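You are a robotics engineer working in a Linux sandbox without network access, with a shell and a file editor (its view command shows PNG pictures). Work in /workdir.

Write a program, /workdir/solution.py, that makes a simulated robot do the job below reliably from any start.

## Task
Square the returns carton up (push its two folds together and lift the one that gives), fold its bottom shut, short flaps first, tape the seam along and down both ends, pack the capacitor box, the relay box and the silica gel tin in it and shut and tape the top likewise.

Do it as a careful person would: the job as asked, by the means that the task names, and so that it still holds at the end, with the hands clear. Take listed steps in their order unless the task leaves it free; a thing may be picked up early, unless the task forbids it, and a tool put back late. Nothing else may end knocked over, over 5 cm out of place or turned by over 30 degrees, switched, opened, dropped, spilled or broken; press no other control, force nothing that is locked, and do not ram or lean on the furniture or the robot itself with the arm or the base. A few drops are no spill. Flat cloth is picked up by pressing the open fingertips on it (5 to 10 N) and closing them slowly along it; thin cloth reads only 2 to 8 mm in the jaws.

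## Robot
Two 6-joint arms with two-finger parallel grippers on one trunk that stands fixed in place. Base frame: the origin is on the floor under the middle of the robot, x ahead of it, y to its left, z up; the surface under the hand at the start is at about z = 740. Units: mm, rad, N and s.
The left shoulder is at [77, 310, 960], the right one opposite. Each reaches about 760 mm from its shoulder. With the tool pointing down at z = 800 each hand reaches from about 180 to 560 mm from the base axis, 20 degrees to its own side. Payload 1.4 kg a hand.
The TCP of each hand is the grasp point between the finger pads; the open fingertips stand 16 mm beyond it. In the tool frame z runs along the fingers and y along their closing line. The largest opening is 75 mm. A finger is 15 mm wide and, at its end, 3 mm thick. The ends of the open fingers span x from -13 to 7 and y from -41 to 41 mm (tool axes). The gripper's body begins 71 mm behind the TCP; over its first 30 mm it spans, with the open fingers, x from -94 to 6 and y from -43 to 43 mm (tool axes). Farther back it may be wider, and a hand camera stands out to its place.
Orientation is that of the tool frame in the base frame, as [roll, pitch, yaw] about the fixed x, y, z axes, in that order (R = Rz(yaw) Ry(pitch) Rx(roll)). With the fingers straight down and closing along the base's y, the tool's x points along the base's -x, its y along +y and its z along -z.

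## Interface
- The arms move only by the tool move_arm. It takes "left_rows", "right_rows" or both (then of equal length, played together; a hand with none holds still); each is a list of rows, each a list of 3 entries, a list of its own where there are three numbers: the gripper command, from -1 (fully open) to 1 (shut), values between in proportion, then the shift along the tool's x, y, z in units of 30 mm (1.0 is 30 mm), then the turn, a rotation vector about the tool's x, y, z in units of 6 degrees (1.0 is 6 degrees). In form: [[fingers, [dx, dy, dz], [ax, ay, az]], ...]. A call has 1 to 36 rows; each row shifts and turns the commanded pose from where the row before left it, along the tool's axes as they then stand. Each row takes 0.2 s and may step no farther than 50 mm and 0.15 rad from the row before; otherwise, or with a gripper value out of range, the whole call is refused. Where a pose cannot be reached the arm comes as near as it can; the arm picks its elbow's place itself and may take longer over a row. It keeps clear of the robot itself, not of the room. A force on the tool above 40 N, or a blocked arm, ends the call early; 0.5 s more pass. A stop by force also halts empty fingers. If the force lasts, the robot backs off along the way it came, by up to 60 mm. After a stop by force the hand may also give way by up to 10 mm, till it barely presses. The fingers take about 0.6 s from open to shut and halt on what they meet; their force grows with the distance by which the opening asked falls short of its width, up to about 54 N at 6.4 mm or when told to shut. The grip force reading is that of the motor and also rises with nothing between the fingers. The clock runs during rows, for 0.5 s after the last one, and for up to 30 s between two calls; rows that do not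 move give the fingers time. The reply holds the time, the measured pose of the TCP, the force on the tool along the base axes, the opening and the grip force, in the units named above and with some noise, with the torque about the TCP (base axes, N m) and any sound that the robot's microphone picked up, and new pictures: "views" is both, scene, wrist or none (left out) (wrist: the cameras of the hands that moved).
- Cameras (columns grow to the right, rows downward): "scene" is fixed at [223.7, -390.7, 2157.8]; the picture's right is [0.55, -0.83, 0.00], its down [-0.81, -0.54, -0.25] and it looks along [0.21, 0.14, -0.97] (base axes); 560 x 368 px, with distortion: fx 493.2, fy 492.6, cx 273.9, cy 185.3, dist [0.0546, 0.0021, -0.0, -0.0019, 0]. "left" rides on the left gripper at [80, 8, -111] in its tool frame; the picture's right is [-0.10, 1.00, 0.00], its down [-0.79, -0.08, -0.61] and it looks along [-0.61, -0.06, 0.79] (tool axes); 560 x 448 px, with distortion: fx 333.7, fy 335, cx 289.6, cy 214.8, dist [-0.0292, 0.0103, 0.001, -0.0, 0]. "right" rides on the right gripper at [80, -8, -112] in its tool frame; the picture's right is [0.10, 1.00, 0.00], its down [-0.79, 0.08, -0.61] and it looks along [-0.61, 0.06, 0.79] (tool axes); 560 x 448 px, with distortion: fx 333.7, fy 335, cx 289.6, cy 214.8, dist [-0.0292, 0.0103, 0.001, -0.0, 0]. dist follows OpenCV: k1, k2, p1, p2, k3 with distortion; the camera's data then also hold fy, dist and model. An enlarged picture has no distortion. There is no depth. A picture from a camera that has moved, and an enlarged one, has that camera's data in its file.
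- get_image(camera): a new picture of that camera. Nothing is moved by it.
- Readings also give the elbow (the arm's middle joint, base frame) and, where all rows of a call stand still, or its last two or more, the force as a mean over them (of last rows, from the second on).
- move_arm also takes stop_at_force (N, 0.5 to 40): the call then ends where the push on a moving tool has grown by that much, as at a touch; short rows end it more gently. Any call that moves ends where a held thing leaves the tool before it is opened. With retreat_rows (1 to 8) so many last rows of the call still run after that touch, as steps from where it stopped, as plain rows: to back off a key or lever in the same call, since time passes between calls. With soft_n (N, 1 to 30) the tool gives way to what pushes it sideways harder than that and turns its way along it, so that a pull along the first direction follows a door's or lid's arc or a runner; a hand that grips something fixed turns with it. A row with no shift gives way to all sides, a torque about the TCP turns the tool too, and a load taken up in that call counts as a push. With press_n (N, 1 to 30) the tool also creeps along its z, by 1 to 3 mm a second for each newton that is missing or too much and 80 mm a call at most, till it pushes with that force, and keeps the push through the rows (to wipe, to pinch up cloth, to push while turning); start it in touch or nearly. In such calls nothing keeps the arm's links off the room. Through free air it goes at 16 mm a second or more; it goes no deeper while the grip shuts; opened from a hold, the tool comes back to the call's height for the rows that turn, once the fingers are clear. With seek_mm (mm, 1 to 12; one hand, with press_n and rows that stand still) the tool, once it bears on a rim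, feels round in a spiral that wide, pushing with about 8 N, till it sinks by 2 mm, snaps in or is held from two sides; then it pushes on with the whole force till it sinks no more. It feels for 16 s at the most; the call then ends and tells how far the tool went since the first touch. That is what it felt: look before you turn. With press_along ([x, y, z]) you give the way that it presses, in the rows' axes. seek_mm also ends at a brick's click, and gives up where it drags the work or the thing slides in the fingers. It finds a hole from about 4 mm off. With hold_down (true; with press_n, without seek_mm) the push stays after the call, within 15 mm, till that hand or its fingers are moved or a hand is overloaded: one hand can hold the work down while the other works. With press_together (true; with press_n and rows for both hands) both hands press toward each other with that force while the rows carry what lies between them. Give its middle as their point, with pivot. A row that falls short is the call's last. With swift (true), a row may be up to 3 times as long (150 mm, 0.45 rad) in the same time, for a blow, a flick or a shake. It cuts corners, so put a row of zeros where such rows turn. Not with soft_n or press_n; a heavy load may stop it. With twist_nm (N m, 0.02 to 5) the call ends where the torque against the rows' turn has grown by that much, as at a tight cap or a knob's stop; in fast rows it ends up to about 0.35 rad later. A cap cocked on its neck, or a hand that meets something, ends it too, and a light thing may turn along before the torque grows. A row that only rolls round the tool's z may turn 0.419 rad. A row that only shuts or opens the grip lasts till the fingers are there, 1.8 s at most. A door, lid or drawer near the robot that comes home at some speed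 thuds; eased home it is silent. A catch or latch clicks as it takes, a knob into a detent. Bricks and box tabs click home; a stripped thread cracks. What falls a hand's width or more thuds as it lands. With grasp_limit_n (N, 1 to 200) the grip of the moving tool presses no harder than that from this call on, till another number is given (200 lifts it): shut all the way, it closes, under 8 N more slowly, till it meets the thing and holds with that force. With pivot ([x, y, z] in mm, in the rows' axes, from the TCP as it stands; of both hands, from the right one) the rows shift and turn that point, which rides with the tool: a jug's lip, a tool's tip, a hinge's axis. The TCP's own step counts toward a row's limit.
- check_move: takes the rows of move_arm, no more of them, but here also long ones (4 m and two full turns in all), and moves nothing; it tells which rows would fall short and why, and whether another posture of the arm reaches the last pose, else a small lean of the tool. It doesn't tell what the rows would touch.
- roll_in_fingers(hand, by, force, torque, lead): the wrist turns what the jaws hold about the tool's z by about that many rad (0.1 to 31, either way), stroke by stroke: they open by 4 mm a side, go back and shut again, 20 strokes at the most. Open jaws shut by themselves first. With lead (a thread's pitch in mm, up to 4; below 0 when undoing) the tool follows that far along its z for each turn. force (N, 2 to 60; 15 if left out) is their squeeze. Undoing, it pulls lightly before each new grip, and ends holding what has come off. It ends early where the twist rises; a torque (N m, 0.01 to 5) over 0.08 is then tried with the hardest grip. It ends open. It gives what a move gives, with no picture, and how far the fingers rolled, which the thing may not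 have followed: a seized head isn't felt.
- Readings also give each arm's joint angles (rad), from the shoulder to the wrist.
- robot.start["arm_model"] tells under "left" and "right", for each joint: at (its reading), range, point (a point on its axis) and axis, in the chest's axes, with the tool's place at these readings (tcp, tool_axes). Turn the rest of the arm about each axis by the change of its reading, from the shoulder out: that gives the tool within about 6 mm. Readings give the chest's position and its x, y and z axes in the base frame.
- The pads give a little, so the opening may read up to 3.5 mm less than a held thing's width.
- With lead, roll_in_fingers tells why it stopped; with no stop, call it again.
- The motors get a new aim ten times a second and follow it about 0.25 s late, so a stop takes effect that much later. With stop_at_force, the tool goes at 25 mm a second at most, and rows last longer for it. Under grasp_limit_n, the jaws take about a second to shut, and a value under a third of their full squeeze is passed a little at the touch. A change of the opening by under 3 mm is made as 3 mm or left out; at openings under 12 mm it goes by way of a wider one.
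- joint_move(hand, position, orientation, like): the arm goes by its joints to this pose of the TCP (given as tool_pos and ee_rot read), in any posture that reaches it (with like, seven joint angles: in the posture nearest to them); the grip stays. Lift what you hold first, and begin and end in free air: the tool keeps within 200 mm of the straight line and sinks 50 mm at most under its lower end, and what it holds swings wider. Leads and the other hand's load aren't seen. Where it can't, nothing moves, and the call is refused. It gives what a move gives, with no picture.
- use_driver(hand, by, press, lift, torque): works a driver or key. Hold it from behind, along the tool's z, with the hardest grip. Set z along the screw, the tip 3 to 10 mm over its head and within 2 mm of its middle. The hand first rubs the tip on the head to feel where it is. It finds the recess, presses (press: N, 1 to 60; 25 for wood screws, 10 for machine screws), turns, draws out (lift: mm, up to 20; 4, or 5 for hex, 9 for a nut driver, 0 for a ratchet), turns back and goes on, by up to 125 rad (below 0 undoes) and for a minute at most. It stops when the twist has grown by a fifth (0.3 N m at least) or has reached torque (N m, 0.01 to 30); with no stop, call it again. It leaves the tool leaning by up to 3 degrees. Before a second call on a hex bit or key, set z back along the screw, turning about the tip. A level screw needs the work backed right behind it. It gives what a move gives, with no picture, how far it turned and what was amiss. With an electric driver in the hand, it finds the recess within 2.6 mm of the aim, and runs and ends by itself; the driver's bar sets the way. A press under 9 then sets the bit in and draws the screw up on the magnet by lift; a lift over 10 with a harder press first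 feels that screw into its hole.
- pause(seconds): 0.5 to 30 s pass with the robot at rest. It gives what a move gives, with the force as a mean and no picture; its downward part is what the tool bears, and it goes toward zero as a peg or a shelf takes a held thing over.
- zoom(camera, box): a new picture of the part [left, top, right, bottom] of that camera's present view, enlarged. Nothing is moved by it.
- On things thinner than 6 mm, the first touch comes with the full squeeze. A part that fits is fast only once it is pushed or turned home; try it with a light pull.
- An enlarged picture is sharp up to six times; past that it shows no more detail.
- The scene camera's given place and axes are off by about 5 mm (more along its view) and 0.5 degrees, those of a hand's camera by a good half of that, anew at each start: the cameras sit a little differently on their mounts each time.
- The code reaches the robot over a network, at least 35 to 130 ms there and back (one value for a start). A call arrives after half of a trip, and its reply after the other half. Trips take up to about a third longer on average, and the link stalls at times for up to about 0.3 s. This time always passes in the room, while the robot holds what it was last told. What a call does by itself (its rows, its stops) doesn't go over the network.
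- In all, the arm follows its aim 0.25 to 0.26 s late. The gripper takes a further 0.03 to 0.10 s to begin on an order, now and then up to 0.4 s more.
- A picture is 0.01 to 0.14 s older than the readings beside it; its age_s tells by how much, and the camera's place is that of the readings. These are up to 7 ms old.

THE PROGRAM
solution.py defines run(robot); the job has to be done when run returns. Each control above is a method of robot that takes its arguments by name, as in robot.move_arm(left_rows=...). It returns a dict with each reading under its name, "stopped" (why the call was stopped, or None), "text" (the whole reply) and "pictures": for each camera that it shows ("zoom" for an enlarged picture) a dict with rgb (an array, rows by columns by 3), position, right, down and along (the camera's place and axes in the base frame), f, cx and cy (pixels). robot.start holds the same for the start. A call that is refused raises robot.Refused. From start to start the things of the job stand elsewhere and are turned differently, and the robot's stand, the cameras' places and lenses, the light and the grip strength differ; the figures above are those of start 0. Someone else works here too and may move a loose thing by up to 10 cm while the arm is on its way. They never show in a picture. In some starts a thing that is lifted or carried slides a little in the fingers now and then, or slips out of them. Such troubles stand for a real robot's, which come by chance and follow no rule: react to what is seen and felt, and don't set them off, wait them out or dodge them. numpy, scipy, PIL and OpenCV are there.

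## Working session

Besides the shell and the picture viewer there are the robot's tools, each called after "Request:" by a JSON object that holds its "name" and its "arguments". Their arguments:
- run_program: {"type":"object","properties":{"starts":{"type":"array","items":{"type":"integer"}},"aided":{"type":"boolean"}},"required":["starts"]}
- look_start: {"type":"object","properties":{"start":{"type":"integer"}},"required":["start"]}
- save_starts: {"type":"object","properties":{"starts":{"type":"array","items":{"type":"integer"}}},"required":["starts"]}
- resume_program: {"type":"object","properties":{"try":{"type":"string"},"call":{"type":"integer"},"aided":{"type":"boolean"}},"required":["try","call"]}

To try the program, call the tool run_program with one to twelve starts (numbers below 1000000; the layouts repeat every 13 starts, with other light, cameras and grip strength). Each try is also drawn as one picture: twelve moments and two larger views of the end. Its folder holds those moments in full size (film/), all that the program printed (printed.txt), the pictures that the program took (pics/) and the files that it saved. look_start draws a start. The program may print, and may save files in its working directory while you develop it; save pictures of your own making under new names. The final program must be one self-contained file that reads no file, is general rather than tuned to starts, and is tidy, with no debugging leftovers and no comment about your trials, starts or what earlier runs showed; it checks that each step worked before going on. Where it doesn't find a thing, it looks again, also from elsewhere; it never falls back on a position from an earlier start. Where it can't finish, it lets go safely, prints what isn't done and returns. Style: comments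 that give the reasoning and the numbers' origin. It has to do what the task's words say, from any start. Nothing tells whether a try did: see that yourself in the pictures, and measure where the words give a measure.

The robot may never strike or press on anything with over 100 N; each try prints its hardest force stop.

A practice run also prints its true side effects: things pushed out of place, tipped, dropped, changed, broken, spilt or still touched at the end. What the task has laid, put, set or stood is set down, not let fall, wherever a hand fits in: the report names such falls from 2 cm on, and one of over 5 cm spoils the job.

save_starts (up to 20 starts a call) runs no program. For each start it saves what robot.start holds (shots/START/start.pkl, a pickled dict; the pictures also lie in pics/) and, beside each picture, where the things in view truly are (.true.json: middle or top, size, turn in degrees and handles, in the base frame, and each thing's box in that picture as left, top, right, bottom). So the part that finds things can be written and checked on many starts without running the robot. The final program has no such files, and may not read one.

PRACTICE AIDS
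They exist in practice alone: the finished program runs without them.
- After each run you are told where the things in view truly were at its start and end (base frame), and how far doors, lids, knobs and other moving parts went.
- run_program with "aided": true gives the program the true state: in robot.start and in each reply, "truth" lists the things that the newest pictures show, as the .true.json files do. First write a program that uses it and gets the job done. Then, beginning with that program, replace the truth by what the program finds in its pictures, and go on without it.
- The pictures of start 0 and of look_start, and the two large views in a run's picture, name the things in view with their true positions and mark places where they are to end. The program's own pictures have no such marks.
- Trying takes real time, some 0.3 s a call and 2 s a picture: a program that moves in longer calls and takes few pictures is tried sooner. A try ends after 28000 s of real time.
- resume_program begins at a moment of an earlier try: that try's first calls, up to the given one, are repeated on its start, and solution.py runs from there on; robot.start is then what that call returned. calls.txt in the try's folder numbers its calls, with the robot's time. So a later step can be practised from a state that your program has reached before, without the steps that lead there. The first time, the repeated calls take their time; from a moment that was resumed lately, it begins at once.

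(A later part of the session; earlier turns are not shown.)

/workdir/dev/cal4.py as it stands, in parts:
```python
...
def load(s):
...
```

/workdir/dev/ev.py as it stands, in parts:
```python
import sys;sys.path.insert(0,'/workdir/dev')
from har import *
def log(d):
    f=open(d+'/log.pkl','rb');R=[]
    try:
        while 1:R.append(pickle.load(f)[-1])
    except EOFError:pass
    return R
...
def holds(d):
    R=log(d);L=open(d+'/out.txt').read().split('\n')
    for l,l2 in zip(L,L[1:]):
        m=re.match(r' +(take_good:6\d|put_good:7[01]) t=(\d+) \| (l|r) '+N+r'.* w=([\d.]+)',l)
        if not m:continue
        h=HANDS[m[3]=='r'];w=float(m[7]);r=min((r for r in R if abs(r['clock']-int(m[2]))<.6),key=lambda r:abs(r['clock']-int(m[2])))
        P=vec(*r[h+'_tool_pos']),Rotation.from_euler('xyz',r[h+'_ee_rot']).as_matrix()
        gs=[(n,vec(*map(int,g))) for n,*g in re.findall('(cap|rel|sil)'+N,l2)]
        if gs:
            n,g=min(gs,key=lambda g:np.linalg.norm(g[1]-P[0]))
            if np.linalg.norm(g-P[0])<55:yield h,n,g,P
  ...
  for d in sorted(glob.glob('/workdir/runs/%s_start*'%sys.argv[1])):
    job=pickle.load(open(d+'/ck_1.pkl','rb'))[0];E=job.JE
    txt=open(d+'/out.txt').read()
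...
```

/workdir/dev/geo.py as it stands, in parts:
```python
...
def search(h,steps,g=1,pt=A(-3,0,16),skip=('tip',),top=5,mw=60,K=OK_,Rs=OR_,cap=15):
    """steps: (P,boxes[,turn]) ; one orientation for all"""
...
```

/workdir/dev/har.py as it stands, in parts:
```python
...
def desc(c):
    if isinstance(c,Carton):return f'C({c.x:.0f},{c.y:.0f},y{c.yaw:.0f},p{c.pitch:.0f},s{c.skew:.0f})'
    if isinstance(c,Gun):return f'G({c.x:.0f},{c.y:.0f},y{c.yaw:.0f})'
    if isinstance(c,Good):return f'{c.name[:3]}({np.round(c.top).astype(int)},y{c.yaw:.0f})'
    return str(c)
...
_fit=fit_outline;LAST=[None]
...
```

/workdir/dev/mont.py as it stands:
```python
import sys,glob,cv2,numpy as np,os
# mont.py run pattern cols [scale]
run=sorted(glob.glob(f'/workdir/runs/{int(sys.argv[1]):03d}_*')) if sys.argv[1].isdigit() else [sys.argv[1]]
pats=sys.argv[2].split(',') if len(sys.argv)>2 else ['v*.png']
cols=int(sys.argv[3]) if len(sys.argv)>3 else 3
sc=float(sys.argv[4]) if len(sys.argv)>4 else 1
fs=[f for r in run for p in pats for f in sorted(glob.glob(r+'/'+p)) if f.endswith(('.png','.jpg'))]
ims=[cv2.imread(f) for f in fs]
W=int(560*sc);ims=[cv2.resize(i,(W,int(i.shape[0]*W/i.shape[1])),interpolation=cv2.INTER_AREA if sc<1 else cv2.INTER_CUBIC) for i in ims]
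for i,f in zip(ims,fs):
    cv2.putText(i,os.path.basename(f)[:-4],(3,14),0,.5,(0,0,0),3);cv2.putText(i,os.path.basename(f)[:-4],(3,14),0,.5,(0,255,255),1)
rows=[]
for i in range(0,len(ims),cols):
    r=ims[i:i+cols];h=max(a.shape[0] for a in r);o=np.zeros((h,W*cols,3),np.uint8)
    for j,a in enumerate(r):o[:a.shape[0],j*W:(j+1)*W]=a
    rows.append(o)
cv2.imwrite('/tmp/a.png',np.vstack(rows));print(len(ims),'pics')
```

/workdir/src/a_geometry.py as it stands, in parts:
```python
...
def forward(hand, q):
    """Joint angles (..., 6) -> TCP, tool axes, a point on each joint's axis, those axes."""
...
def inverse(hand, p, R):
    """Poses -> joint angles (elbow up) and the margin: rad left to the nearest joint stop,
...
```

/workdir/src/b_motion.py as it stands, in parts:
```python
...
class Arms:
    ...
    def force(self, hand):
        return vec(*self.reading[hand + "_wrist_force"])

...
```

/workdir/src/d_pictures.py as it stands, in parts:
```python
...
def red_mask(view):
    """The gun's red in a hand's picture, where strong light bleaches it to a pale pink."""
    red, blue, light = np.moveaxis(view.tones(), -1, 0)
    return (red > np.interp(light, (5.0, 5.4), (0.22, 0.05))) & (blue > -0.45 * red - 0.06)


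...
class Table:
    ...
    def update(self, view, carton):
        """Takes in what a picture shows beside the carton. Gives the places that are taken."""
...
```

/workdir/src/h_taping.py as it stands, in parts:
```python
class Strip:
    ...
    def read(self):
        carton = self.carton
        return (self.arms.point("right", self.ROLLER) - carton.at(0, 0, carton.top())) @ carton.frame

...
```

```bash
cd /workdir; sed -n 1,215p src/g_folding.py
```

```text
class Folding(Bench):
    """Squares the carton up, folds its flaps and turns it over."""

    def square_up(self):
        if self.carton.skew < 35:
            goal = self.opening_spot()

            def will_do(flat):
                room, slants = self.opening_room(flat)
                return slants and (flat.off(goal) < 18 or room > 7 and self.rising(self.opened(flat))[0] > 2)

            self.shove(goal, will_do)
            flat = self.carton
            self.lift_fold(min(24 + 2 * self.trial, 29))
            self.look(flat, skew=8)
        self.expect(self.carton.skew >= 35, "the carton's fold did not give")

    @staticmethod
    def opened(flat):
        x, y, _ = -68 * flat.u - 8 * flat.v
        return flat.moved(x=x, y=y).but(skew=70)

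    def opening_room(self, flat):
        """The room for opening the flat carton where it lies, and the left hand's lean and slant."""
        arms, others = self.arms, self.others()
        landings = np.array([flat.at(u, 0, 0) for u in (-235, -215, 215, 235)])
        bare = min(self.gap(landings).min() - 8, self.gap(flat.rim() - 15 * flat.u).min() + 14)
        if bare < 5 or abs(flat.yaw - 5) > 27:
            return min(bare, 0), None
        right = arms.least_room("right", [tip("right", down(flat.yaw, lean, side), flat.at(u, 0, height)) for u, height, lean, side in (
            (230, 10, 10, -10), (140, 20, 10, -10), (110, 140, 24, -15), (-50, 145, 32, -15))], others, 1)
        ways = list(itertools.product((5, 15, 25, 35), (-33, -42)))
        poses = [stack(tip("left", down(flat.yaw, lean, min(side, slant)), flat.at(u, 0, 8)) for lean, side in ways)
                 for u, slant in ((-245, 0), (-200, 0), (-228, -48))]
        # In an arm that is nearly stretched, the joints' friction reads as a large force and stops the push.
        rooms = np.min([arms.room("left", *pose, others, 1) for pose in poses] + [100 * inverse("left", *poses[1])[1] - 14], 0)
        best = np.argmax(np.minimum(rooms, 16))
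        return min(bare, right, rooms[best]), ways[best]

    def opening_spot(self):
        """A place near the work spot where the flat carton can be opened, even if it lies 2 cm off, and then stood up."""
        spots = []
        for yaw in (2, 12, 20, -8):
            flats = [self.carton.but(x=x, y=y, yaw=yaw) for y in range(-420, -119, 20)
                     for x in np.arange(max(360, self.table.near + 70), 501, 20)]
            rooms = np.float32([min(self.opening_room(flat)[0], 14) for flat in flats]).reshape(16, -1)
            scores = (rooms + cv2.erode(rooms, np.ones((3, 3)))).ravel()
            scores -= [0.03 * np.linalg.norm(self.opened(flat).middle[:2] - FOLD_SPOTS[0, :2]) for flat in flats]
            for i in np.argsort(-scores)[:6]:
                spots.append((scores[i] + min(self.rising(self.opened(flats[i]).moved(x=-12, y=-12))[0], 6), flats[i]))
            score, spot = max(spots, key=lambda spot: spot[0])
            if score > 30:
                break
        return spot

    def lift_fold(self, hardest):
        """The left fingertip stands against the left fold. The right one pushes the other fold toward
        it and lifts. The walls buckle under some 20 N, and that fold swings up on its 170 mm wall."""
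        arms, flat, u = self.arms, self.carton, self.carton.u
        ajar = flat.skew > 11  # after a go that was broken off; it then needs no hard push
        start, pad, push = flat.skew if ajar else 2.0, vec(-3, 5, 6), hardest
        left = flat.at(-141 - 85 * np.cos(start * DEG), 0, 1)
        right = flat.at(310 - 85 * np.cos(start * DEG), 0, 0)  # where that fold would lie if it were flat
        lean, side = self.opening_room(flat)[1]

        def poses(angle, force=None, inward=0.0, out=0.0, up=0.0):
            if force is None:  # the toggle's push falls off quickly as the wall rises
                force = np.interp(angle, (6.5, 9.2, 9.9, 10.5, 12, 15, 20, 30, 45, 75), (13, 16, *push * vec(1, 0.85, 0.7, 0.55, 0.4), 8, 5.5, 3))
            fold = (inward + 170 * (1 - np.cos(angle * DEG))) * -u + (4 + 168 * np.sin(angle * DEG)) * Z
            # The right finger overhangs a little: it then bears on the upper wall, which buckles soonest.
            R = down(flat.yaw, np.interp(angle, (10, 90), (10, 32)), np.interp(angle, (10, 60), (-10, -15)))
            held = down(flat.yaw, lean, np.interp(angle, (60, 105), (side, -48)))
            return {"left": tip("left", held, left - out * u + up * Z, 0.85 * force * u - max(3.5, 0.3 * force) * (up == 0) * Z),
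                    "right": place("right", R, pad, right + fold + out * u + up * Z, -force * unit(410 * u + fold))}

        def swing(angles, step=12):
            """Along its finger the left arm is so stiff that a few millimetres make 30 N, and the tip's
            reading drifts by that much as load and slant change. So its aim follows that reading."""
            finger = arms.pose("left")[1][:, 2]
            left[:] += finger * (finger @ (arms.point("left") - left))
            return arms.move(*[poses(max(angle, start)) for angle in angles], step=step)

        def buckle():
            """How soft the arms are depends on their posture, so the push is raised until it reads right."""
            nonlocal push
            for _ in range(4):
                if not swing((9.9, 9.9), 3):
                    return False
                short = hardest - u @ (arms.force("right") - arms.force("left")) / 2
                if short < 1 or push > 37 or before - span() > 25:
                    break
                push += min(1.2 * short, 5)
            return True

        def span():
            return np.linalg.norm(arms.point("right", pad) - arms.point("left"))

        arms.travel(poses(2, 0, up=22), self.boxes(), dict(left=1, right=1))
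        self.expect(self.still_there(), "the carton has been moved")
        left[2] += arms.land("left", TABLE_Z) - TABLE_Z
        right[2] += arms.land("right", TABLE_Z) - TABLE_Z
        # The slanted left finger would dig into the mat if it slid, so the carton is pushed up to it.
        arms.move(poses(start, 0), poses(start, 3, 20), poses(start, 5, 38), poses(start, 5 if ajar else 11, 38), step=5, settle=3)
        gave, before = ajar or self.both_bear(dict(left=u, right=-u), 7.5), span()
        left[:] = arms.point("left")
        right += u * ((arms.point("right", pad) - right) @ u + 170 * (1 - np.cos(start * DEG)))
        # The folds of a carton that has not opened stay as far apart; at 40 degrees they are 23 mm closer.
        gave = (gave and (ajar or swing((6.5, 9.2), 3) and buckle())
                and swing((*np.arange(10.5, 21, 1.5), *range(22, 41, 3))) and (ajar or 11 < before - span() < 45))
        # A crease springs back by a good third of its bend, so the walls are taken well beyond square.
        if (gave or MOCK) and all(swing(range(angle, angle + 13, 3)) for angle in range(46, 107, 15)):
            arms.wait(8)
            for angle in (113, 93):
                swing(range(angle, angle - 20, -4), 10)
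            arms.move({"left": arms.shifted("left", -20 * u + 25 * Z), "right": arms.shifted("right", 70 * u + 10 * Z)}, step=10)
            self.carton = self.opened(flat)
        else:
            # The fingertips draw back level at first, or the left one would lift its fold.
            for out, up in ((20, 2), (25, 40)):
                arms.move({h: (p - (out + 20 * (h == "right")) * SIDE[h] * u + up * Z, R) for h in HANDS for p, R in [arms.pose(h)]}, step=6)

    def take_flaps(self, grips):
        """Pinches flaps of the working end ({hand: arguments of Carton.pinch})."""
        arms = self.arms
        arms.travel({h: self.carton.pinch(*grip, back=60) for h, grip in grips.items()},
                    self.boxes(), dict.fromkeys(grips, -0.5))
        self.expect(self.still_there(), "the carton has been moved")
        self.expect(arms.move({h: self.carton.pinch(*grip) for h, grip in grips.items()}, step=12), "a finger met a flap's edge")
        arms.fingers(dict.fromkeys(grips, 1), 4, grasp_limit_n=45)
        self.mind_flaps(grips)

    def mind_flaps(self, hands):
        self.expect(all(1 < self.arms.width(hand) < 8 for hand in hands), "a flap is not in the jaws")

    def read_flaps(self, *sides):
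        view = self.look(skew=4)
        for side in sides:
            self.carton = self.carton.bent(side, flap_angle(view, self.carton, side))

    def leave_flaps(self, carton, grips):
        self.mind_flaps(grips)
        self.arms.grip.update(dict.fromkeys(grips, 0.2))
        for back in (0, 65):
            self.arms.move({h: carton.pinch(*grip, back=back) for h, grip in grips.items()}, step=15, settle=2)

    def pinch_rooms(self, hand, grips, stages):
        """The room for each of some grips on one flap, the least over stages (carton, back)."""
        side = grips[0][0]
        return np.min([self.arms.room(hand, *stack(c.pinch(*grip, back=back) for grip in grips), self.others() + c.boxes(side),
                                      0, pinched=[c.flap_box(side)]) for c, back in stages], 0)

    def twist(self, farthest):
        """Takes the open sleeve by both short flaps and draws them past each other, to bend its creases
        beyond square. On the way it is carried to the work spot, just clear of the table."""
        arms, now = self.arms, self.carton
        square = self.free_spot(now.but(skew=90))
        twisted = self.free_spot(now.but(skew=farthest), FOLD_SPOTS + vec(0, 0, 0.3 * (90 - farthest)), 4)
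        there, back = now.way_to(twisted, 6), twisted.way_to(square, 5)
        stages = [(now, 60), *((c, 0) for c in there + back), (square, 65)]
        grips = {}
        # A flap may be bent outward by up to 24 degrees, which eases the wrist, and it still springs back.
        for hand, side in (("left", LEFT), ("right", RIGHT)):
            options = list(itertools.product([side], (0, -25, 25, 45), range(-60, 46, 15), (1, -1), (0, -12, -24)))
            rooms = self.pinch_rooms(hand, options, stages)
            if rooms.max() < -2:
                self.bring(FOLD_SPOTS)
                raise Trouble("the short flaps were out of reach")
            grips[hand] = options[np.argmax(np.minimum(rooms, 12) - np.abs(options) @ vec(0, 0.03, 0.03, 0, 0.2))]
            print("   grip", grips[hand], rooms.max())

        def poses(carton, up=5.0):
            return {h: (p + up * Z, R) for h in HANDS for p, R in [carton.pinch(*grips[h])]}

        self.take_flaps(grips)
        arms.move(*map(poses, there), step=12, swing=0.07)
        arms.wait(1 if farthest == 90 else 15)
        arms.move(*map(poses, back), poses(square, 0), step=12, swing=0.07)
        self.carton = square
        self.leave_flaps(square, grips)
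        self.look(now, skew=8)

    def true_up(self):
        """The creases spring back by some 35 degrees. A sleeve that is left askew by over 15 degrees
        collapses when its flaps are pushed. A shove would shear it, so it is also shifted by its flaps."""
        askew = 90 - self.carton.skew
        if abs(askew) > 9 + 2 * self.trial:
            self.twist(90 + np.sign(askew) * (38 + 3 * self.trial) + askew / 4)
        elif not self.stands_at(self.carton, FOLD_SPOTS):
            self.twist(90)
        self.expect(abs(self.carton.skew - 90) < 9 + 2 * self.trial, "the carton does not stay square")

    def rising(self, lying):
        """Plans how a lying sleeve is stood up by the upper flap of its near end: gives the room, the hand,
        its grip and the way. The far lower edge slides in until the weight is over it, and is then the pivot."""
        upright = self.free_spot(lying.but(pitch=90, skew=max(lying.skew, 70)))
        edge = lying.but(pitch=45).outline()[..., 2].argmin()
        start, end = (c.outline().reshape(-1, 3)[edge] for c in (lying, upright))
        way = []
        for pitch in (0, 12, 24, 36, 48, 58, 68, 78, 87):
            t = min(pitch / 58, 1)
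            c = lying.moved(pitch=pitch, yaw=t * (upright.yaw - lying.yaw), skew=t * (upright.skew - lying.skew))
            x, y, _ = start + t * (end - start) - c.outline().reshape(-1, 3)[edge]
            # The flap bends a little on the way, which spares the wrist a third of the turn.
            way.append(c.moved(x=x, y=y).bent(FAR, np.interp(pitch, (0, 12, 75, 87), (-15, -5, 7, 19))))
        grips = list(itertools.product([FAR], range(-75, 76, 25), range(-60, 61, 15), (1, -1)))
        rooms = np.array([np.minimum(self.pinch_rooms(hand, [(*grip, -15) for grip in grips], [(lying, 60), (lying, 0)]),
                                     self.pinch_rooms(hand, grips, [(c, 0) for c in way[2::2]] + [(way[-1], 65)])) for hand in HANDS])
        # Held in the middle and straight on, the carton is least inclined to twist. After a failure, other grips get a chance.
        worth = np.minimum(2 * rooms, 11 + rooms / 2).clip(max=22) - np.abs(grips) @ vec(0, 0.07, 0.08, 0)
        hand, grip = np.unravel_index(np.argmax(worth + 2 * self.trial * self.arms.random.random(worth.shape)), worth.shape)
        return rooms[hand, grip], HANDS[hand], grips[grip], way

    def stand_up(self):
```

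```bash
cd /workdir; cat > dev/opn.py <<'EOF'
import re,glob,sys,numpy as np
for run in sys.argv[1:]:
  for d in sorted(glob.glob(f'/workdir/runs/{run}_start*')):
    step=0;F=[];c=None;on=0
    for l in open(d+'/out.txt'):
        if l.startswith('== '):step=int(l.split()[1])
        m=re.match(r' +(look t=\d+|fit \S+) (C\(\S+)',l)
        if step>1:break
        if m and not on:c=m[2]
        if 'lift_fold:105' in l:on=1;F=[]
        if on and re.search('swing:83|lift_fold:105',l):
            f=re.findall(r'F=\[ *(-?\d+) +(-?\d+) +(-?\d+)',l);p=re.findall(r'[lr] \[ *(-?\d+) +(-?\d+) +(-?\d+)',l)
            if len(F)<7 and int(p[1][2])<800:F.append('%.0f/%.0f'%tuple(np.hypot(int(a),int(b)) for a,b,_ in f)+'^'+str(int(p[1][2])-740))
        if on and l.startswith('  look'):print(d[-3:],'L%d'%(int(d[-3:])%13),c,*F,'->',m[2].split(',')[-1]);on=0;c=m[2]
EOF
python3 dev/opn.py 101 102; python3 dev/mont.py runs '102_start134/v05[023]_fit.jpg' 3
```

```text
100 L9 C(448,-351,y-3,p0,s2) 8/9^6 13/15^27 19/20^30 23/23^31 -> s72)
101 L10 C(402,-217,y-8,p0,s2) 10/10^3 14/16^24 21/25^26 -> s72)
102 L11 C(417,-285,y-8,p0,s2) 10/12^4 16/14^25 22/21^27 23/23^27 -> s75)
117 L0 C(500,-265,y12,p0,s2) 7/9^1 11/14^21 18/20^24 19/21^24 20/22^27 26/24^28 -> s67)
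118 L1 C(501,-274,y12,p0,s2) 5/11^7 11/14^29 16/17^31 21/19^31 22/21^32 22/24^32 -> s74)
119 L2 C(456,-259,y20,p0,s2) 8/10^5 14/13^25 15/15^27 22/19^29 20/22^29 22/25^31 -> s64)
120 L3 C(448,-335,y-8,p0,s2) 10/9^7 15/17^28 24/20^32 23/23^34 24/24^35 -> s74)
121 L4 C(461,-265,y2,p0,s2) 1/6^5 -> s2)
121 L4 C(463,-293,y2,p0,s2) 0/3^5 -> s2)
121 L4 C(405,-312,y-7,p0,s2) 6/9^6 15/15^27 24/25^30 27/26^31 28/29^32 -> s78)
122 L5 C(471,-214,y4,p0,s2) 11/12^6 18/16^26 21/21^28 24/25^29 -> s71)
123 L6 C(495,-100,y5,p0,s2) 9/12^2 15/17^22 21/24^25 21/25^25 -> s84)
124 L7 C(455,-286,y1,p0,s2) 11/13^2 13/16^22 18/22^25 21/22^26 24/24^26 -> s69)
125 L8 C(434,-307,y-2,p0,s2) 8/10^3 14/14^23 20/22^26 22/24^27 23/22^28 22/22^28 -> s73)
126 L9 C(448,-357,y-3,p0,s2) 9/10^9 15/15^30 20/20^32 22/24^32 20/24^34 23/24^34 -> s70)
128 L11 C(456,-279,y-8,p0,s2) 10/12^2 16/14^23 23/22^26 23/24^27 -> s76)
129 L12 C(468,-236,y-1,p0,s2) 10/12^6 15/16^26 20/24^29 25/22^30 -> s71)
130 L0 C(483,-264,y1,p0,s2) 6/7^4 14/13^25 20/20^27 24/25^29 -> s71)
131 L1 C(505,-262,y11,p0,s2) 5/9^7 10/14^29 18/20^31 23/22^33 22/22^34 21/23^34 -> s67)
132 L2 C(453,-262,y20,p0,s2) 9/11^4 13/14^25 15/19^27 20/21^27 23/22^29 22/23^29 -> s67)
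133 L3 C(475,-316,y4,p0,s2) 8/9^9 13/13^29 20/19^33 19/20^35 23/24^36 -> s68)
134 L4 C(419,-366,y19,p0,s2) 8/9^3 12/13^22 16/17^23 16/18^22 19/21^22 21/21^22 -> s2)
134 L4 C(405,-338,y21,p0,s2) 6/7^2 8/12^22 12/16^23 17/18^23 17/22^22 17/23^21 -> s2)
134 L4 C(423,-363,y21,p0,s2) 6/9^3 10/13^24 14/15^24 17/20^22 21/20^22 -> s2)
134 L4 C(425,-363,y21,p0,s2) 7/9^5 9/9^24 16/20^24 17/21^23 20/21^23 -> s2)
134 L4 C(441,-364,y12,p0,s2) 7/9^6 13/13^25 16/19^27 16/21^25 17/21^27 -> s70)
135 L5 C(472,-208,y4,p0,s2) 11/13^7 15/16^27 22/22^30 22/23^31 22/23^31 23/26^32 -> s70)
136 L6 C(483,-137,y12,p0,s2) 12/10^2 16/17^22 21/23^26 22/23^25 24/25^27 -> s74)
137 L7 C(449,-282,y-2,p0,s2) 10/10^3 16/14^23 19/21^26 23/23^27 -> s72)
138 L8 C(433,-299,y-2,p0,s2) 9/11^8 14/14^29 21/21^32 22/23^33 22/23^33 21/26^33 -> s73)
3 pics
```

View /tmp/a.png

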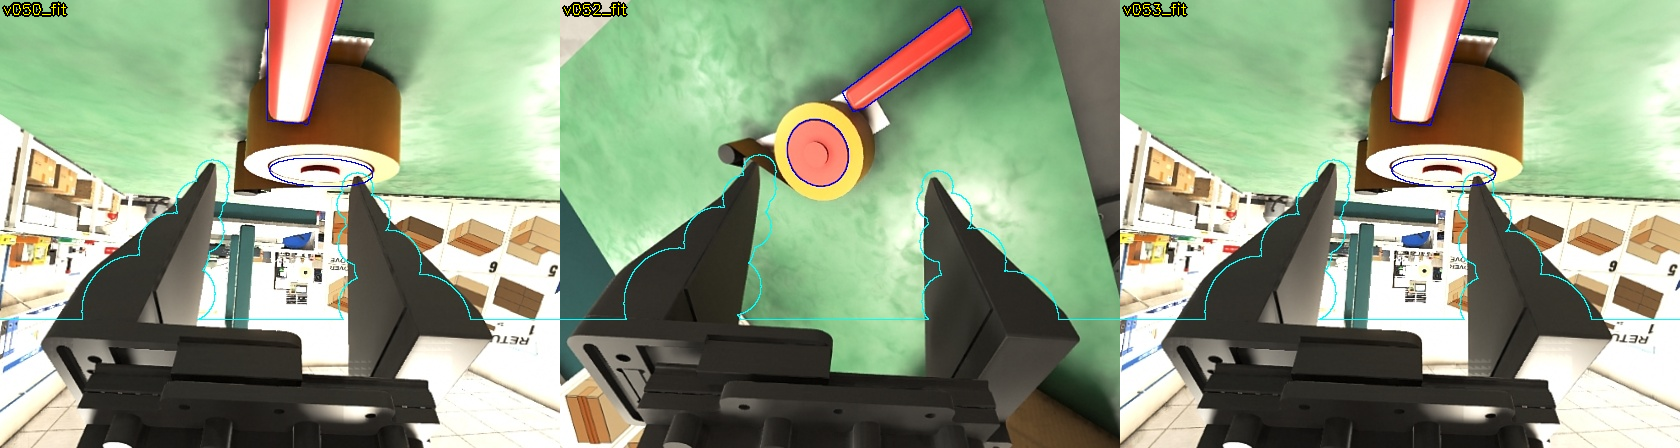

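```bash
cd /workdir; export OMP_NUM_THREADS=1; cat > /tmp/b.py <<'EOF'
import sys; sys.path.insert(0,'/workdir/dev')
from ev import *
for d,ts in (('102_start134',(141,144,146,148,150)),('102_start132',None),('102_start131',None),('102_start128',None),('102_start136',None)):
    d='/workdir/runs/'+d
    if not ts:ts=[int(m) for m in re.findall(r'swing:83 t=(\d+)',open(d+'/out.txt').read())][:4]
    f=open(d+'/log.pkl','rb');R=[]
    try:
        while 1:R.append(pickle.load(f))
    except EOFError:pass
    JE=pickle.load(open(d+'/ck_1.pkl','rb'))[0].JE;JOINT_ERRORS.update(JE);print(d[-3:])
    for t in ts:
        c,g,r=min(R,key=lambda r:abs(r[-1]['clock']-t));o=''
        for h in HANDS:
            P=vec(*r[h+'_tool_pos']),Rotation.from_euler('xyz',r[h+'_ee_rot']).as_matrix()
            q=inverse(h,*P)[0]+JE[h];qc=inverse(h,*c[h])[0];p,Rr,pts,ax=forward(h,q)
            F=-vec(*r[h+'_wrist_force']);tq=np.cross(ax,(p+Rr@FINGERTIP-np.array(pts))/1000)@F
            o+=f' {h[0]} tq{tq[3:].round(1)} k*dq{((qc-q)*STIFFNESS)[3:].round(1)} q{(q/DEG)[3:].round()}'
        print(re.sub(' +',' ',o))
EOF
python3 /tmp/b.py
```

```text
134
 l tq[-1.5 -0.4 -0.3] k*dq[-2.9 -0.1 -0.2] q[ 1. -6. -75.] r tq[2.4 1.5 0.5] k*dq[4.3 1.2 0.5] q[ 34. 4. -45.]
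 l tq[-2.4 -0.3 -0.4] k*dq[-4.3 -0.2 -0.3] q[ 2. -6. -75.] r tq[3.5 1.8 0.7] k*dq[6.1 1.7 0.6] q[ 34. 6. -44.]
 l tq[-2.5 -0.6 -0.4] k*dq[-5. -0.2 -0.4] q[ 2. -6. -76.] r tq[3.3 2.3 0.7] k*dq[7.4 2. 0.8] q[ 33. 7. -44.]
 l tq[-3.1 -0.4 -0.5] k*dq[-6.2 -0.2 -0.4] q[ 3. -6. -76.] r tq[3.9 2.6 0.8] k*dq[8.5 2.2 0.9] q[ 33. 9. -43.]
 l tq[-3.2 -0.4 -0.5] k*dq[-7. -0.3 -0.5] q[ 3. -6. -77.] r tq[3.7 2.9 0.9] k*dq[9.3 2.5 1. ] q[ 33. 11. -43.]
132
 l tq[-1.4 -1.3 -0.3] k*dq[-2.5 -1. -0.3] q[-23. 25. -76.] r tq[2.4 1.9 0.6] k*dq[4.5 1.6 0.6] q[ 33. 1. -34.]
 l tq[-1.5 -1.8 -0.3] k*dq[-3.6 -1.6 -0.4] q[-23. 24. -76.] r tq[3.3 2.7 0.8] k*dq[6. 2.3 0.8] q[ 32. 2. -33.]
 l tq[-2. -1.9 -0.4] k*dq[-4.4 -1.8 -0.5] q[-23. 24. -76.] r tq[3.4 3. 0.9] k*dq[7.2 2.7 0.9] q[ 31. 4. -33.]
 l tq[-2.7 -2.1 -0.5] k*dq[-5.4 -2. -0.5] q[-21. 23. -77.] r tq[3.5 3.3 0.9] k*dq[8.1 2.9 1.1] q[ 31. 6. -32.]
131
 l tq[-0.7 -1.1 -0.3] k*dq[-1.9 -0.8 -0.3] q[ 11. -20. -48.] r tq[1.5 2.4 0.6] k*dq[3.9 2. 0.6] q[ 40. -2. -24.]
 l tq[-2.4 -0.9 -0.5] k*dq[-5. -0.9 -0.4] q[ 15. -22. -49.] r tq[2.8 2.9 0.8] k*dq[5.1 2.7 0.8] q[ 39. 0. -23.]
 l tq[-3.1 -1. -0.6] k*dq[-5.6 -1. -0.5] q[ 16. -23. -49.] r tq[2.6 3.6 0.9] k*dq[6.3 3.1 0.9] q[ 38. 2. -23.]
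 l tq[-3.4 -0.9 -0.6] k*dq[-6.9 -0.9 -0.6] q[ 18. -24. -49.] r tq[3.1 3.5 0.9] k*dq[7.2 3. 0.9] q[ 37. 4. -22.]
128
 l tq[-0.4 -1.1 -0.3] k*dq[-1.8 -0.9 -0.4] q[ 10. -32. -35.] r tq[0.6 2.5 0.6] k*dq[2.3 2.3 0.7] q[ 26. -6. -13.]
 l tq[-1.3 -1.2 -0.4] k*dq[-2.8 -1.1 -0.5] q[ 11. -34. -35.] r tq[1.6 3.9 0.9] k*dq[3.4 3.4 0.9] q[ 25. -5. -13.]
 l tq[-1. -1.4 -0.4] k*dq[-3.1 -1.1 -0.5] q[ 12. -34. -35.] r tq[1.7 4.2 1. ] k*dq[3.7 3.6 1. ] q[ 25. -4. -12.]
 l tq[-0.7 -0.2 -0.1] k*dq[-1.1 -0.2 -0.1] q[ 9. -32. -35.] r tq[0.7 1.4 0.3] k*dq[1.2 1. 0.3] q[ 30. -11. -9.]
136
 l tq[-0.7 -1.6 -0.4] k*dq[-1.4 -1.3 -0.4] q[-25. -11. -45.] r tq[1.7 2.8 0.7] k*dq[2.8 2.4 0.7] q[ 35. -6. -12.]
 l tq[-1.2 -2.2 -0.5] k*dq[-2.3 -1.8 -0.6] q[-24. -11. -45.] r tq[1.9 4. 0.9] k*dq[3.8 3.4 1. ] q[ 34. -5. -12.]
 l tq[-1.2 -2.5 -0.6] k*dq[-3. -2. -0.6] q[-23. -12. -45.] r tq[1.7 4. 0.9] k*dq[4.2 3.7 1. ] q[ 33. -4. -11.]
 l tq[-1.6 -2.2 -0.6] k*dq[-3.6 -1.9 -0.6] q[-22. -13. -45.] r tq[2.1 4.2 1. ] k*dq[4.9 3.7 1. ] q[ 32. -3. -11.]
```

```bash
cd /workdir; export OMP_NUM_THREADS=1; cat > /tmp/b.py <<'EOF'
import sys; sys.path.insert(0,'/workdir/dev')
from ev import *
D=[]
for d in glob.glob('/workdir/runs/102_start13*'):
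    f=open(d+'/log.pkl','rb');R=[]
    try:
        while 1:R.append(pickle.load(f))
    except EOFError:pass
    JE=pickle.load(open(d+'/ck_1.pkl','rb'))[0].JE;JOINT_ERRORS.update(JE)
    for c,g,r in R:
        if r['clock']<90 or r['stopped']:continue
        for h in HANDS:
            P=vec(*r[h+'_tool_pos']),Rotation.from_euler('xyz',r[h+'_ee_rot']).as_matrix()
            q=inverse(h,*P)[0];qc=inverse(h,*c[h])[0]-JE[h];p,Rr,pts,ax=forward(h,q)
            F=-vec(*r[h+'_wrist_force']);tq=np.cross(ax,(p-np.array(pts))/1000)@F-np.array(ax)@vec(*r[h+'_ft_torque'])
            D.append((qc-q,tq))
D=np.array(D)
for j in range(6):
    dq,tq=D[:,0,j],D[:,1,j];e=np.unique(np.percentile(tq,[0,.3,1,3,10,30,70,90,97,99,99.7,100]))
    print(j,*['%.1f:%.0f'%(tq[m].mean(),tq[m].mean()/np.median(dq[m])) for a,b in zip(e,e[1:]) for m in [(tq>=a)&(tq<=b)]])
EOF
python3 /tmp/b.py
```

```text
0 -7.4:317 -4.6:309 -2.6:300 -1.2:294 -0.3:1911 0.0:-278 0.4:-4064 1.5:410 3.2:328 6.0:336 9.8:331
1 -2.7:964 -2.4:922 -2.0:466 -1.2:400 -0.4:686 0.1:167 2.4:444 8.2:397 9.7:396 10.8:395 11.3:399
2 -4.6:350 -2.9:276 -2.2:281 -1.3:322 -0.5:303 0.1:-122 1.8:1037 5.3:373 5.9:397 6.2:296 6.6:333
3 -2.8:13 -1.7:19 -1.2:21 -0.8:32 -0.3:171 0.1:38 0.6:20 1.6:13 2.3:13 2.5:14 3.5:12
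4 -1.8:12 -1.2:15 -1.0:12 -0.4:19 -0.1:61 0.0:-40 0.3:35 1.2:12 1.7:14 2.3:13 3.6:13
5 -1.4:10 -1.2:10 -0.9:8 -0.3:11 -0.1:26 0.0:9 0.1:31 0.4:11 0.9:10 1.0:11 1.2:10
```

```bash
cd /workdir; grep -n -o "sil\[[^]]*\]y-*[0-9]*t[0-9]*" runs/102_start129/out.txt | awk -F: '$2!=p{print; p=$2}' | head; python3 - <<'EOF'
import json
t=json.load(open('/workdir/runs/102_start129/pics/000_scene.true.json'));t=t['things'] if isinstance(t,dict) else t
for x in t:
    if 'tin' in x['name'] or 'board' in x['name'] or 'box' in x['name']:print({k:v for k,v in x.items() if k in('name','centre','tilt','yaw','size')})
EOF
sed -n 215,440p src/g_folding.py
```

```text
250:sil[530  34 770]y141t17
    def stand_up(self):
        if self.carton.pitch > 45:
            return
        self.square_up()
        self.shove(self.free_spot(self.carton, FOLD_SPOTS + 25 * X), lambda lying: self.rising(lying)[0] > -2)
        lying = self.carton
        room, hand, grip, way = self.rising(lying)
        print("   grip", hand, grip, room)
        self.eyes.make_way(np.array([c.outline() for c in way]), self.boxes(), [OTHER[hand]])
        self.take_flaps({hand: (*grip, -15)})
        # Carried a little high, the lower edge slides without catching on the mat.
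        poses = [c.pinch(*grip) for c in (*way[1:], way[-1])]
        self.arms.move(*[{hand: (p + up * Z, R)} for (p, R), up in zip(poses, (3, 8, 12, 12, 12, 12, 10, 6, 0))], step=15)
        self.carton = way[-1].but(pitch=90, flaps=OPEN)
        self.leave_flaps(way[-1], {hand: grip})
        self.look(lying, skew=8)
        self.expect(self.carton.pitch > 45, "the carton did not stand up")

    def place_for_folding(self):
        if self.carton.under == OPEN and not any(self.carton.flaps[1::2]):
            self.true_up()
        else:
            self.bring(FOLD_SPOTS)

    def fingertip_on(self, hand, carton, side, alongs, stages, squarely=6):
        """Chooses how a fingertip pushes a flap, 65 mm from its hinge and preferably at the first of some
        places along it. Gives the poses for that: by the flap's angle, the tip's distance outside it, its
        lift and its force."""
        def pose(stance, angle, off, up=0.0, force=0.0):
            heading, lean, tilt, along = stance
            hinge, half, out, normal = carton.flap(side, angle)
            return tip(hand, down(carton.yaw + heading, lean, tilt),
                       hinge + 65 * out - off * normal + np.multiply.outer(along, unit(half)) + up * Z, force * normal if force else None)

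        options = vec(*itertools.product(range(-120, 106, 15), range(-3, 79, 9), range(-36, 37, 9), alongs))
        rooms = np.min([self.arms.room(hand, *pose(options.T, *stage), self.others() + carton.bent(side, stage[0]).boxes(), 1,
                                       self.arms.balls(OTHER[hand])) for stage in stages], 0)
        # The flat side of a finger holds on the board, whereas its narrow edge slips.
        edgewise, _, square = np.abs(carton.flap(side, stages[1][0])[3] @ pose(options.T, 0, 0)[1]).T
        best = np.argmax(np.minimum(rooms, 12) - 8 * edgewise + squarely * np.minimum(square, 0.9) - 0.1 * np.abs(options[:, 3] - alongs[0]))
        print("   grip", hand, side, options[best], rooms[best].round(), edgewise[best].round(2), square[best].round(2))
        return functools.partial(pose, options[best])

    def flare(self):
        """Standing the carton up leaves the far flap leaning in, and a few degrees of that block the short
        flaps. The right hand holds the near flap, and the left fingertip pushes the far one out."""
        arms, carton = self.arms, self.carton
        grips = list(itertools.product([NEAR], (0, 25, 50), range(-45, 46, 15), (1, -1), (0, -8)))
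        rooms = self.pinch_rooms("right", grips, [(carton, 60), (carton, 0)])
        grip = grips[np.argmax(np.minimum(rooms, 15) - np.abs(grips) @ vec(0, 0.02, 0.03, 0, 0.3))]
        self.eyes.make_way(carton.outline(), self.boxes(), ["left"])
        self.take_flaps({"right": grip})
        p, R = carton.pinch(*grip)
        pose = self.fingertip_on("left", carton, FAR, (40, 55, 25), ((0, -38, 48), (0, -38), (0, -13), (-26, -13)))

        def poses(angle, off, up=0.0, force=0.0):
            return {"left": pose(angle, off, up, -force), "right": place("right", R, 0 * Z, p, -force * carton.v - 2 * Z)}

        arms.travel({"left": pose(0, -38, 48)}, self.boxes(), {"left": 1})
        self.expect(arms.move(poses(0, -38), poses(0, -3), poses(-13, -3, 0, 4), poses(-26, -3, 0, 6), step=8, settle=8), "a finger met a flap's edge")
        arms.move(poses(-5, -3), poses(0, -38), poses(0, -38, 48), step=12)
        self.leave_flaps(carton, {"right": grip})
        self.carton = carton.bent(FAR, -2)
        self.look(skew=5)

    def fold_short_flaps(self):
        """A fingertip on each short flap pushes it in beyond square, so that it stays nearly shut.
        Pushing off the middle, toward the sharp corners, squares a skewed carton on the way."""
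        if self.carton.flaps == OPEN:
            self.place_for_folding()
            self.flare()
        self.place_for_folding()
        arms, carton = self.arms, self.carton
        # Over the goods there is room for 115 degrees: the flap's edge then comes down to 64 mm.
        farthest = 115 if carton.under == SHUT else 125
        aside = np.clip(0.7 * (90 - carton.skew), -19, 19)

        @functools.cache
        def state(angle):
            return carton.but(skew=np.interp(angle, (0, 25), (carton.skew, 90))).bent(LEFT, angle).bent(RIGHT, angle)

        def pose(hand, stance, angle, off=3.0):
            heading, tilt, slant = stance
            hinge, half, out, normal = state(angle).flap(LEFT if hand == "left" else RIGHT)
            R = turn(carton.v, -SIDE[hand] * slant * DEG) @ turn(carton.u, tilt * DEG) @ down(carton.yaw - heading * SIDE[hand])
            return tip(hand, R, hinge + 66 * out - off * normal + aside * unit(half))

        def stance(hand, headings, slants, stages):
            other_half = box(carton.at(200 * SIDE[hand], 0, 300), (400, 600, 600), carton.frame)
            return vec(*arms.easiest(hand, itertools.product(headings, (10, 20, 0, 30), slants),
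                                     lambda stance: [pose(hand, stance, *stage) for stage in stages],
                                     self.others() + state(farthest).boxes() + [other_half], 1, 12))

        # Squeezed from end to end, the sleeve shears unless the fingertips hold on the flaps, as only
        # their flat sides do. From 55 degrees on the flaps brace it, and the hands turn to fit in it.
        first = {h: stance(h, (0, 15), (30, 40, 20), ((0, 45), (0,), (30,), (55,))) for h in HANDS}
        last = {h: stance(h, (60, 75, 90, 45, 105, 30), (20, 10, 30, 40), ((65, 30), (90,), (farthest,))) for h in HANDS}

        def poses(angle, off=3.0, turned=1.0):
            return {h: pose(h, first[h] + turned * (last[h] - first[h]), angle, off) for h in HANDS}

        print("   grip", first, last, [round(arms.least_room(h, [poses(a, 3, np.interp(a, (55, 95), (0, 1)))[h] for a in range(0, farthest + 1, 5)], self.others() + state(farthest).boxes(), 1)) for h in HANDS])
        arms.travel(poses(0, 45, 0), self.boxes(), dict(left=1, right=1))
        self.expect(self.still_there(), "the carton has been moved")
        way = [poses(angle, turned=np.interp(angle, (55, 95), (0, 1))) for angle in np.linspace(0, farthest, 14)]
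        self.expect(arms.move(*way, step=7), "a short flap is blocked")
        arms.wait(20)
        arms.move(*[poses(angle) for angle in np.linspace(farthest, 65, 5)], poses(65, 30), step=12)
        self.carton = state(75)
        self.read_flaps(LEFT, RIGHT)
        self.expect(min(self.carton.flaps[1::2]) > 45, "a short flap stands open")
        self.carton = self.carton.bent(LEFT, 75).bent(RIGHT, 75)

    def fold_long_flap(self, side):
        """The left hand takes a long flap by its corner, with the fingers along it, and bends it in. For the
        first one, the right hand holds the short flaps down meanwhile, or their edges would block it.
        From 69 degrees on the lower jaw would meet the wall, and a push no longer slides the light carton.
        So the right fingertip takes over and holds the flap flat; let go, it rests at about 50 degrees."""
        if self.trial:
            self.read_flaps(side)
        if self.carton.flaps[side] > 44:
            return
        self.bring(FOLD_SPOTS)
        arms, carton, s = self.arms, self.carton, 1 if side == FAR else -1
        grip, held = (side, 103 * s, -74 * s, -s), carton.bent(LEFT, 88).bent(RIGHT, 88).bent(side, 69)

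        def bend(*angles):
            way = [{"left": carton.bent(side, max(angle, carton.flaps[side])).pinch(*grip)} for angle in angles]
            self.expect(arms.move(*way, step=12), "a long flap is blocked")

        def back_of_fingers(heading, height):
            # Leaning by 39 degrees, the fingers' sloping backs lie level across both flaps.
            R = down(carton.yaw + heading, 39, 0, 180)
            return place("right", R, vec(-53, 0, -25), carton.at(0, -38, carton.top() - 6 + height))

        self.take_flaps({"left": grip})
        if side == FAR and carton.flaps[FAR] < 25:
            swept = [carton.bent(FAR, angle).flap_box(FAR) for angle in (0, 16, 32, 48)]
            heading = arms.easiest("right", range(92, 50, -6), lambda o: [back_of_fingers(o, up) for up in (48, -12)],
                                   self.others() + swept, 1, 15)
            arms.travel({"right": back_of_fingers(heading, 48)}, self.boxes(), {"right": 1})
            arms.move({"right": back_of_fingers(heading, -12)}, step=7)
            bend(*range(0, 49, 8))
            arms.move({"right": back_of_fingers(heading, 45)}, step=10)
        else:
            bend(*range(0, 49, 8))
        bend(55, 62, 69)
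        self.carton = held.bent(side, 27)
        pose = self.fingertip_on("right", held, side, (-25 * s, -5 * s), ((69, 40), (69, 13), (90, 13), (90, 13, 60)), 40)
        arms.travel({"right": pose(69, 40)}, self.others() + held.boxes(), {"right": 1})
        # The fingertip has to bear the flap before the jaws leave it, or they would drag the carton along.
        arms.move({"right": pose(69, 3)}, {"right": pose(74, 1, force=6.5)}, step=5, settle=3)
        self.leave_flaps(held.bent(side, 62), {"left": grip})
        arms.move(*[{"right": pose(angle, 1, force=7)} for angle in (80, 86, 92)], step=4, settle=2)
        arms.wait(12)
        p, R = arms.pose("right")
        arms.move(*[{"right": (p + up * Z + s * out * carton.v, R)} for up, out in ((0, 0), (25, 4), (70, 25))], step=10)
        self.carton = held.bent(side, 52)
        self.read_flaps(side)
        self.expect(self.carton.flaps[side] > 44 - self.trial, "a long flap stands open")

    def tip_over(self):
        """Lifts the carton between two fingertips, which press its end walls toward the open end.
        Its weight swings that end toward the robot and up. Upside down, it is taken off the middle
        of those walls, so as to fall the right way; it then hangs some 30 degrees short of upright.
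        It is set on its lowest edge and rolled down flat."""
        arms, before = self.arms, self.carton
        after = self.free_spot(before.but(pitch=90))
        aside = 18 if before.pitch < 0 else 4
        start, end = (c.middle + c.axes @ vec(aside / np.tan(c.skew * DEG), aside, 34) for c in (before, after))
        end, edge = end - 6 * Z, after.at(0, -89, -6)
        rolling = [edge + turn(after.u, back * DEG) @ (end - edge) for back in np.linspace(14 + 1.8 * aside, 0, 5)]
        clear = 12 + np.linalg.norm((before.outline() - start) @ np.c_[before.v, Z], axis=-1).max()
        first, last = (vec(x, y, TABLE_Z + clear) for x, y, _ in (start, rolling[0]))
        way = [*((first + t * (last - first), t) for t in np.linspace(0, 1, 5)), *((where, 1) for where in rolling)]
        stages = [(start, 0, 24), (start, 0, 0), *((where, t, 0) for where, t in way[::2]), (end, 1, 0), (end, 1, 28)]

        def frame(t):
            return turn(Z, t * (after.yaw - before.yaw) * DEG) @ before.frame

        def pose(hand, stance, where, t, out, force=0.0):
            heading, slant, by, at_last = stance
            R = frame(t) @ turn(X, (at_last + (1 - t) * by) * DEG) @ turn(Y, -SIDE[hand] * slant * DEG) @ down(90 + heading)
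            inward = SIDE[hand] * frame(t)[:, 0]
            return tip(hand, R, where - (124 + out) * inward, force * inward if force else None)

        def room(hand, options, where, t, out):
            boxes = self.others() + (before.boxes() if where is start else [box(where, (248, 400, 400), frame(t))])
            return arms.room(hand, *pose(hand, options.T, where, t, out), boxes, 1)

        # The flat side of a finger holds best on the board, and the more the wrists turn along, the less the tips have to slip.
        options = vec(*itertools.product(range(0, 360, 20), (26, 38, 50), (0, 30, 60, 90), range(-30, 46, 15)))
        headings, slants, turns, _ = options.T
        worth = 0.05 * (np.minimum(turns, 60 - before.pitch) - np.abs(wrap(headings, 180))) - 0.02 * slants
        stances = {h: options[np.argmax(np.min([room(h, options, *stage) for stage in stages], 0).clip(max=12) + worth)] for h in HANDS}
        print("   grip", stances, [min(room(h, stances[h][None], *stage)[0] for stage in stages).round() for h in HANDS])

        def poses(*stage):
            return {h: pose(h, stances[h], *stage) for h in HANDS}

        arms.travel(poses(*stages[0]), self.boxes(), dict(left=1, right=1))
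        self.expect(self.still_there(), "the carton has been moved")
        arms.move(poses(start, 0, 4), poses(start, 0, 0, 8), step=6, settle=3)
        self.expect(self.both_bear(dict(left=before.u, right=-before.u), 7), "the fingertips missed the carton")
        arms.move(*[poses(*stage, 0, 8) for stage in way[:5]], step=10, swing=0.07, settle=3)
        arms.move(*[poses(*stage, 0, 8) for stage in way[5:]], step=8, settle=2)
        arms.move(poses(end, 1, 10), poses(*stages[-1]), step=5)
        self.carton = after

    def turn_over(self):
        if self.carton.flaps == SHUT:
            self.carton = self.carton.but(pitch=-90, flaps=OPEN, under=SHUT)
        for _ in range(4):
            pitch = pitch_of(self.look(), self.carton)
            if pitch != self.carton.pitch:
                self.carton = self.carton.but(pitch=pitch)
                self.look()
            if pitch == 90:
                return
            self.bring(FOLD_SPOTS)
            self.tip_over()
        raise Trouble("the carton did not turn over")Traceback (most recent call last):
  File "<stdin>", line 2, in <module>
FileNotFoundError: [Errno 2] No such file or directory: '/workdir/runs/102_start129/pics/000_scene.true.json'
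```

```bash
cd /workdir; for d in runs/0[789]*_start* runs/10[12]_start*; do [ -f $d/out.txt ] || continue; awk -v d=${d#runs/} '/^== /{s=$2} /held thing left|heard: thud|gun is not in the hand/{if(!(s in seen)){seen[s]=1; o=o" "s":"substr($0,1,0)}} /^resumed/{r=1} /^== (7|15) /{n++} END{if(!r&&(n||o))printf "%s[%d%s] ", d, n, o}' $d/out.txt; done | sed 's/_start/./g'
```

```text
071.39[1] 071.40[0 2:] 071.44[1] 079.53[0 1:] 079.57[1] 079.60[2] 079.62[1] 081.66[1] 081.71[1] 081.77[1 7:] 083.92[0 2:] 090.104[1 7:] 090.106[1] 090.107[2] 090.110[1 7:] 090.111[1] 090.112[1] 090.113[1 7:] 090.114[1 7:] 090.116[1] 091.110[0 :] 092.110[0 :] 101.100[1] 101.101[2] 101.102[1] 101.117[1 7:] 101.118[1] 101.119[2] 101.120[2] 101.121[1] 101.122[2] 101.123[2] 101.124[2] 101.125[2] 102.126[2] 102.128[2] 102.129[1] 102.130[2 9:] 102.131[2] 102.132[2] 102.133[2] 102.134[1] 102.135[2 10:] 102.136[2] 102.137[2] 102.138[1] 
```

```bash
cd /workdir; for r in 081_start77 090_start104 090_start110 090_start113 090_start114 101_start117 102_start130; do echo "-- $r"; grep -m1 -B2 -A1 -E "held thing left|heard: thud|gun is not in the hand" runs/$r/out.txt | cut -c1-170; done
```

```text
-- 081_start77
  take_gun:14 t=342 | r [ 559 -604  792] e=[31 -2 35] F=[-5  3 27]
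  take_gun:16 t=343 | r [ 554 -608  804] e=[27 -5 19] F=[ 4 -1  6]
Trying to tape the bottom: the tape gun is not in the hand.
  back_off:29 t=344 | l [ 388  214 1036] e=[0 1 0] F=[ 1 -1  0]
-- 090_start104
  back_off:29 t=600 | l [ 443 -164  940] e=[ 5 -3  6] F=[-2  3 -1] w=46.8
  back_off:30 t=609 | l [ 387 -100 1116] e=[ 1  0 -2] F=[ 0  1 -1] w=46.8
   | heard: thud stopped in row 22 (right hand): the held thing left the tool; the commanded pose is now the measured one
Trying to tape the bottom: an arm was stopped on its way.
-- 090_start110
  roll_tape:175 t=534 | l [446 -91 983] e=[ 1 -1 -1] F=[-3  2 -1]
       [190  45  12] short [-1.  2.  2.] F [-2. -1. -1.] trim [ 3.  0. -7.] err [-15.   0.  10.] 13
   | stopped in row 25 (right hand): the held thing left the tool; the commanded pose is now the measured one
Trying to tape the bottom: an arm was stopped on its way.
-- 090_start113
  take_gun:18 t=883 | r [ 405 -584  759] e=[ 2 -1  0] F=[ 1 -1  1] w=22.0
  take_gun:20 t=885 | r [ 401 -589  779] e=[-1 -5 -8] F=[ 0  0 -4] w=21.6
   | heard: thud stopped in row 25 (right hand): the held thing left the tool; the commanded pose is now the measured one
Trying to tape the bottom: an arm was stopped on its way.
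-- 090_start114
   | heard: snap
       [190  45  12] short [-2.  1.  1.] F [-2. -1. -1.] trim [ 9.  0. -5.] err [ 20.  -0. -19.] 15
   | heard: thud stopped in row 22 (right hand): the held thing left the tool; the commanded pose is now the measured one
Trying to tape the bottom: an arm was stopped on its way.
-- 101_start117
  take_gun:135 t=1124 | r [ 400 -587  750] e=[-1 -3  0] F=[ 0 -2  0] w=21.8
  lift_gun:141 t=1125 | r [ 395 -593  772] e=[-5 -8 -6] F=[ 0  1 -5] w=21.8
   | stopped in row 10 (right hand): the held thing left the tool; the commanded pose is now the measured one
  tape:282 t=1134 | l [ 432 -182 1037] e=[  7 -11  39] F=[ 0 -1 -2] w=47.3
-- 102_start130
  take_good:59 t=1060 | l [615 152 761] e=[-1  0 -1] F=[ 2 -1  2] w=60.5
   T  KBF=90 cap[611 157 770]y89t2 [ 520 -184  792] y3 t90 mid=[ 433. -191.] FBF=90 LBF=90 rel[476 171 766]y-70t0 RBF=90 RW=88 sil[333 102 767]y-41t10
   | stopped in row 4 (left hand): the held thing left the tool; the commanded pose is now the measured one
  take_good:61 STOP t=1061 | l [613 154 781] e=[0 0 0] F=[0 1 0] w=57.4
```

```bash
cd /workdir; export OMP_NUM_THREADS=1; grep -A70 -m1 "held thing left" runs/101_start117/out.txt | grep -E "Trying|G\(|grip|GAVE|END" | cut -c1-120 | head; grep -A12 -m1 "held thing left" runs/102_start130/out.txt | grep -v "^   T" | cut -c1-140; cat > /tmp/b.py <<'EOF'
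import sys; sys.path.insert(0,'/workdir/dev')
from ev import *
for f in ('v050','v053','v056'):
    v=pickle.load(open(f'/workdir/runs/102_start134/{f}_fit.pkl','rb'));h=v.hidden.copy()
    for th in (255,240,225,210,195):
        v.hidden=h|(v.rgb.min(-1)>th)
        g,m=_fit(v,red_mask(v),Gun(442,-705,9),dict(x=4,y=4,yaw=2,up=3)) if 0 else dbg.__dict__['_x'](v) if 0 else __import__('har')._fit(v,red_mask(v),Gun(442,-705,9),dict(x=4,y=4,yaw=2,up=3))
        print(f,th,desc(g),round(g.centre[2]),round(m,2),end='; ')
    print()
EOF
python3 /tmp/b.py
```

```text
Trying to tape the bottom: an arm was stopped on its way.
   fit v077_fit G(565,-519,y119) 0.154
   fit v078_fit G(569,-519,y118) 0.088
   grip [-30.   1.  20.] 6 0.0110774982631483
   fit v082_fit G(566,-519,y118) 0.355
   fit v085_fit G(428,-535,y53) 0.053
   | stopped in row 4 (left hand): the held thing left the tool; the commanded pose is now the measured one
  take_good:61 STOP t=1061 | l [613 154 781] e=[0 0 0] F=[0 1 0] w=57.4
  put_good:72 t=1068 | l [394  20 787] e=[1 0 0] F=[ 0 -1 -2] w=57.4
  land:106 STOP t=1070 | l [394  20 776] e=[0 0 0] F=[ 3 -2  1] w=57.4
   land left 776
  put_good:76 t=1072 | l [394  20 776] e=[ 0  0 -1] F=[0 0 1] w=64.4
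  put_good:79 t=1074 | l [393  20 829] e=[ 0  0 -3] F=[ 2 -2 -1] w=64.4
   solid v068_solid cap([390  20 786],y0) cap([395  30 789],y0) 0.53
  take_good:52 t=1088 | r [402  34 805] e=[-2  4  2] F=[-3 -1  1]
v050 255 G(442,-704,y9) 773 1.02; v050 240 G(443,-704,y9) 771 0.34; v050 225 G(442,-704,y9) 772 0.09; v050 210 G(442,-705,y9) 772 0.08; v050 195 G(442,-704,y9) 772 0.07; 
v053 255 G(444,-705,y9) 773 0.98; v053 240 G(442,-705,y9) 772 0.38; v053 225 G(443,-705,y9) 771 0.13; v053 210 G(442,-705,y9) 772 0.08; v053 195 G(440,-706,y9) 772 0.07; 
v056 255 G(443,-705,y9) 773 0.8; v056 240 G(443,-705,y9) 770 0.39; v056 225 G(443,-705,y9) 771 0.12; v056 210 G(441,-705,y9) 772 0.07; v056 195 G(441,-705,y9) 772 0.06; 
```

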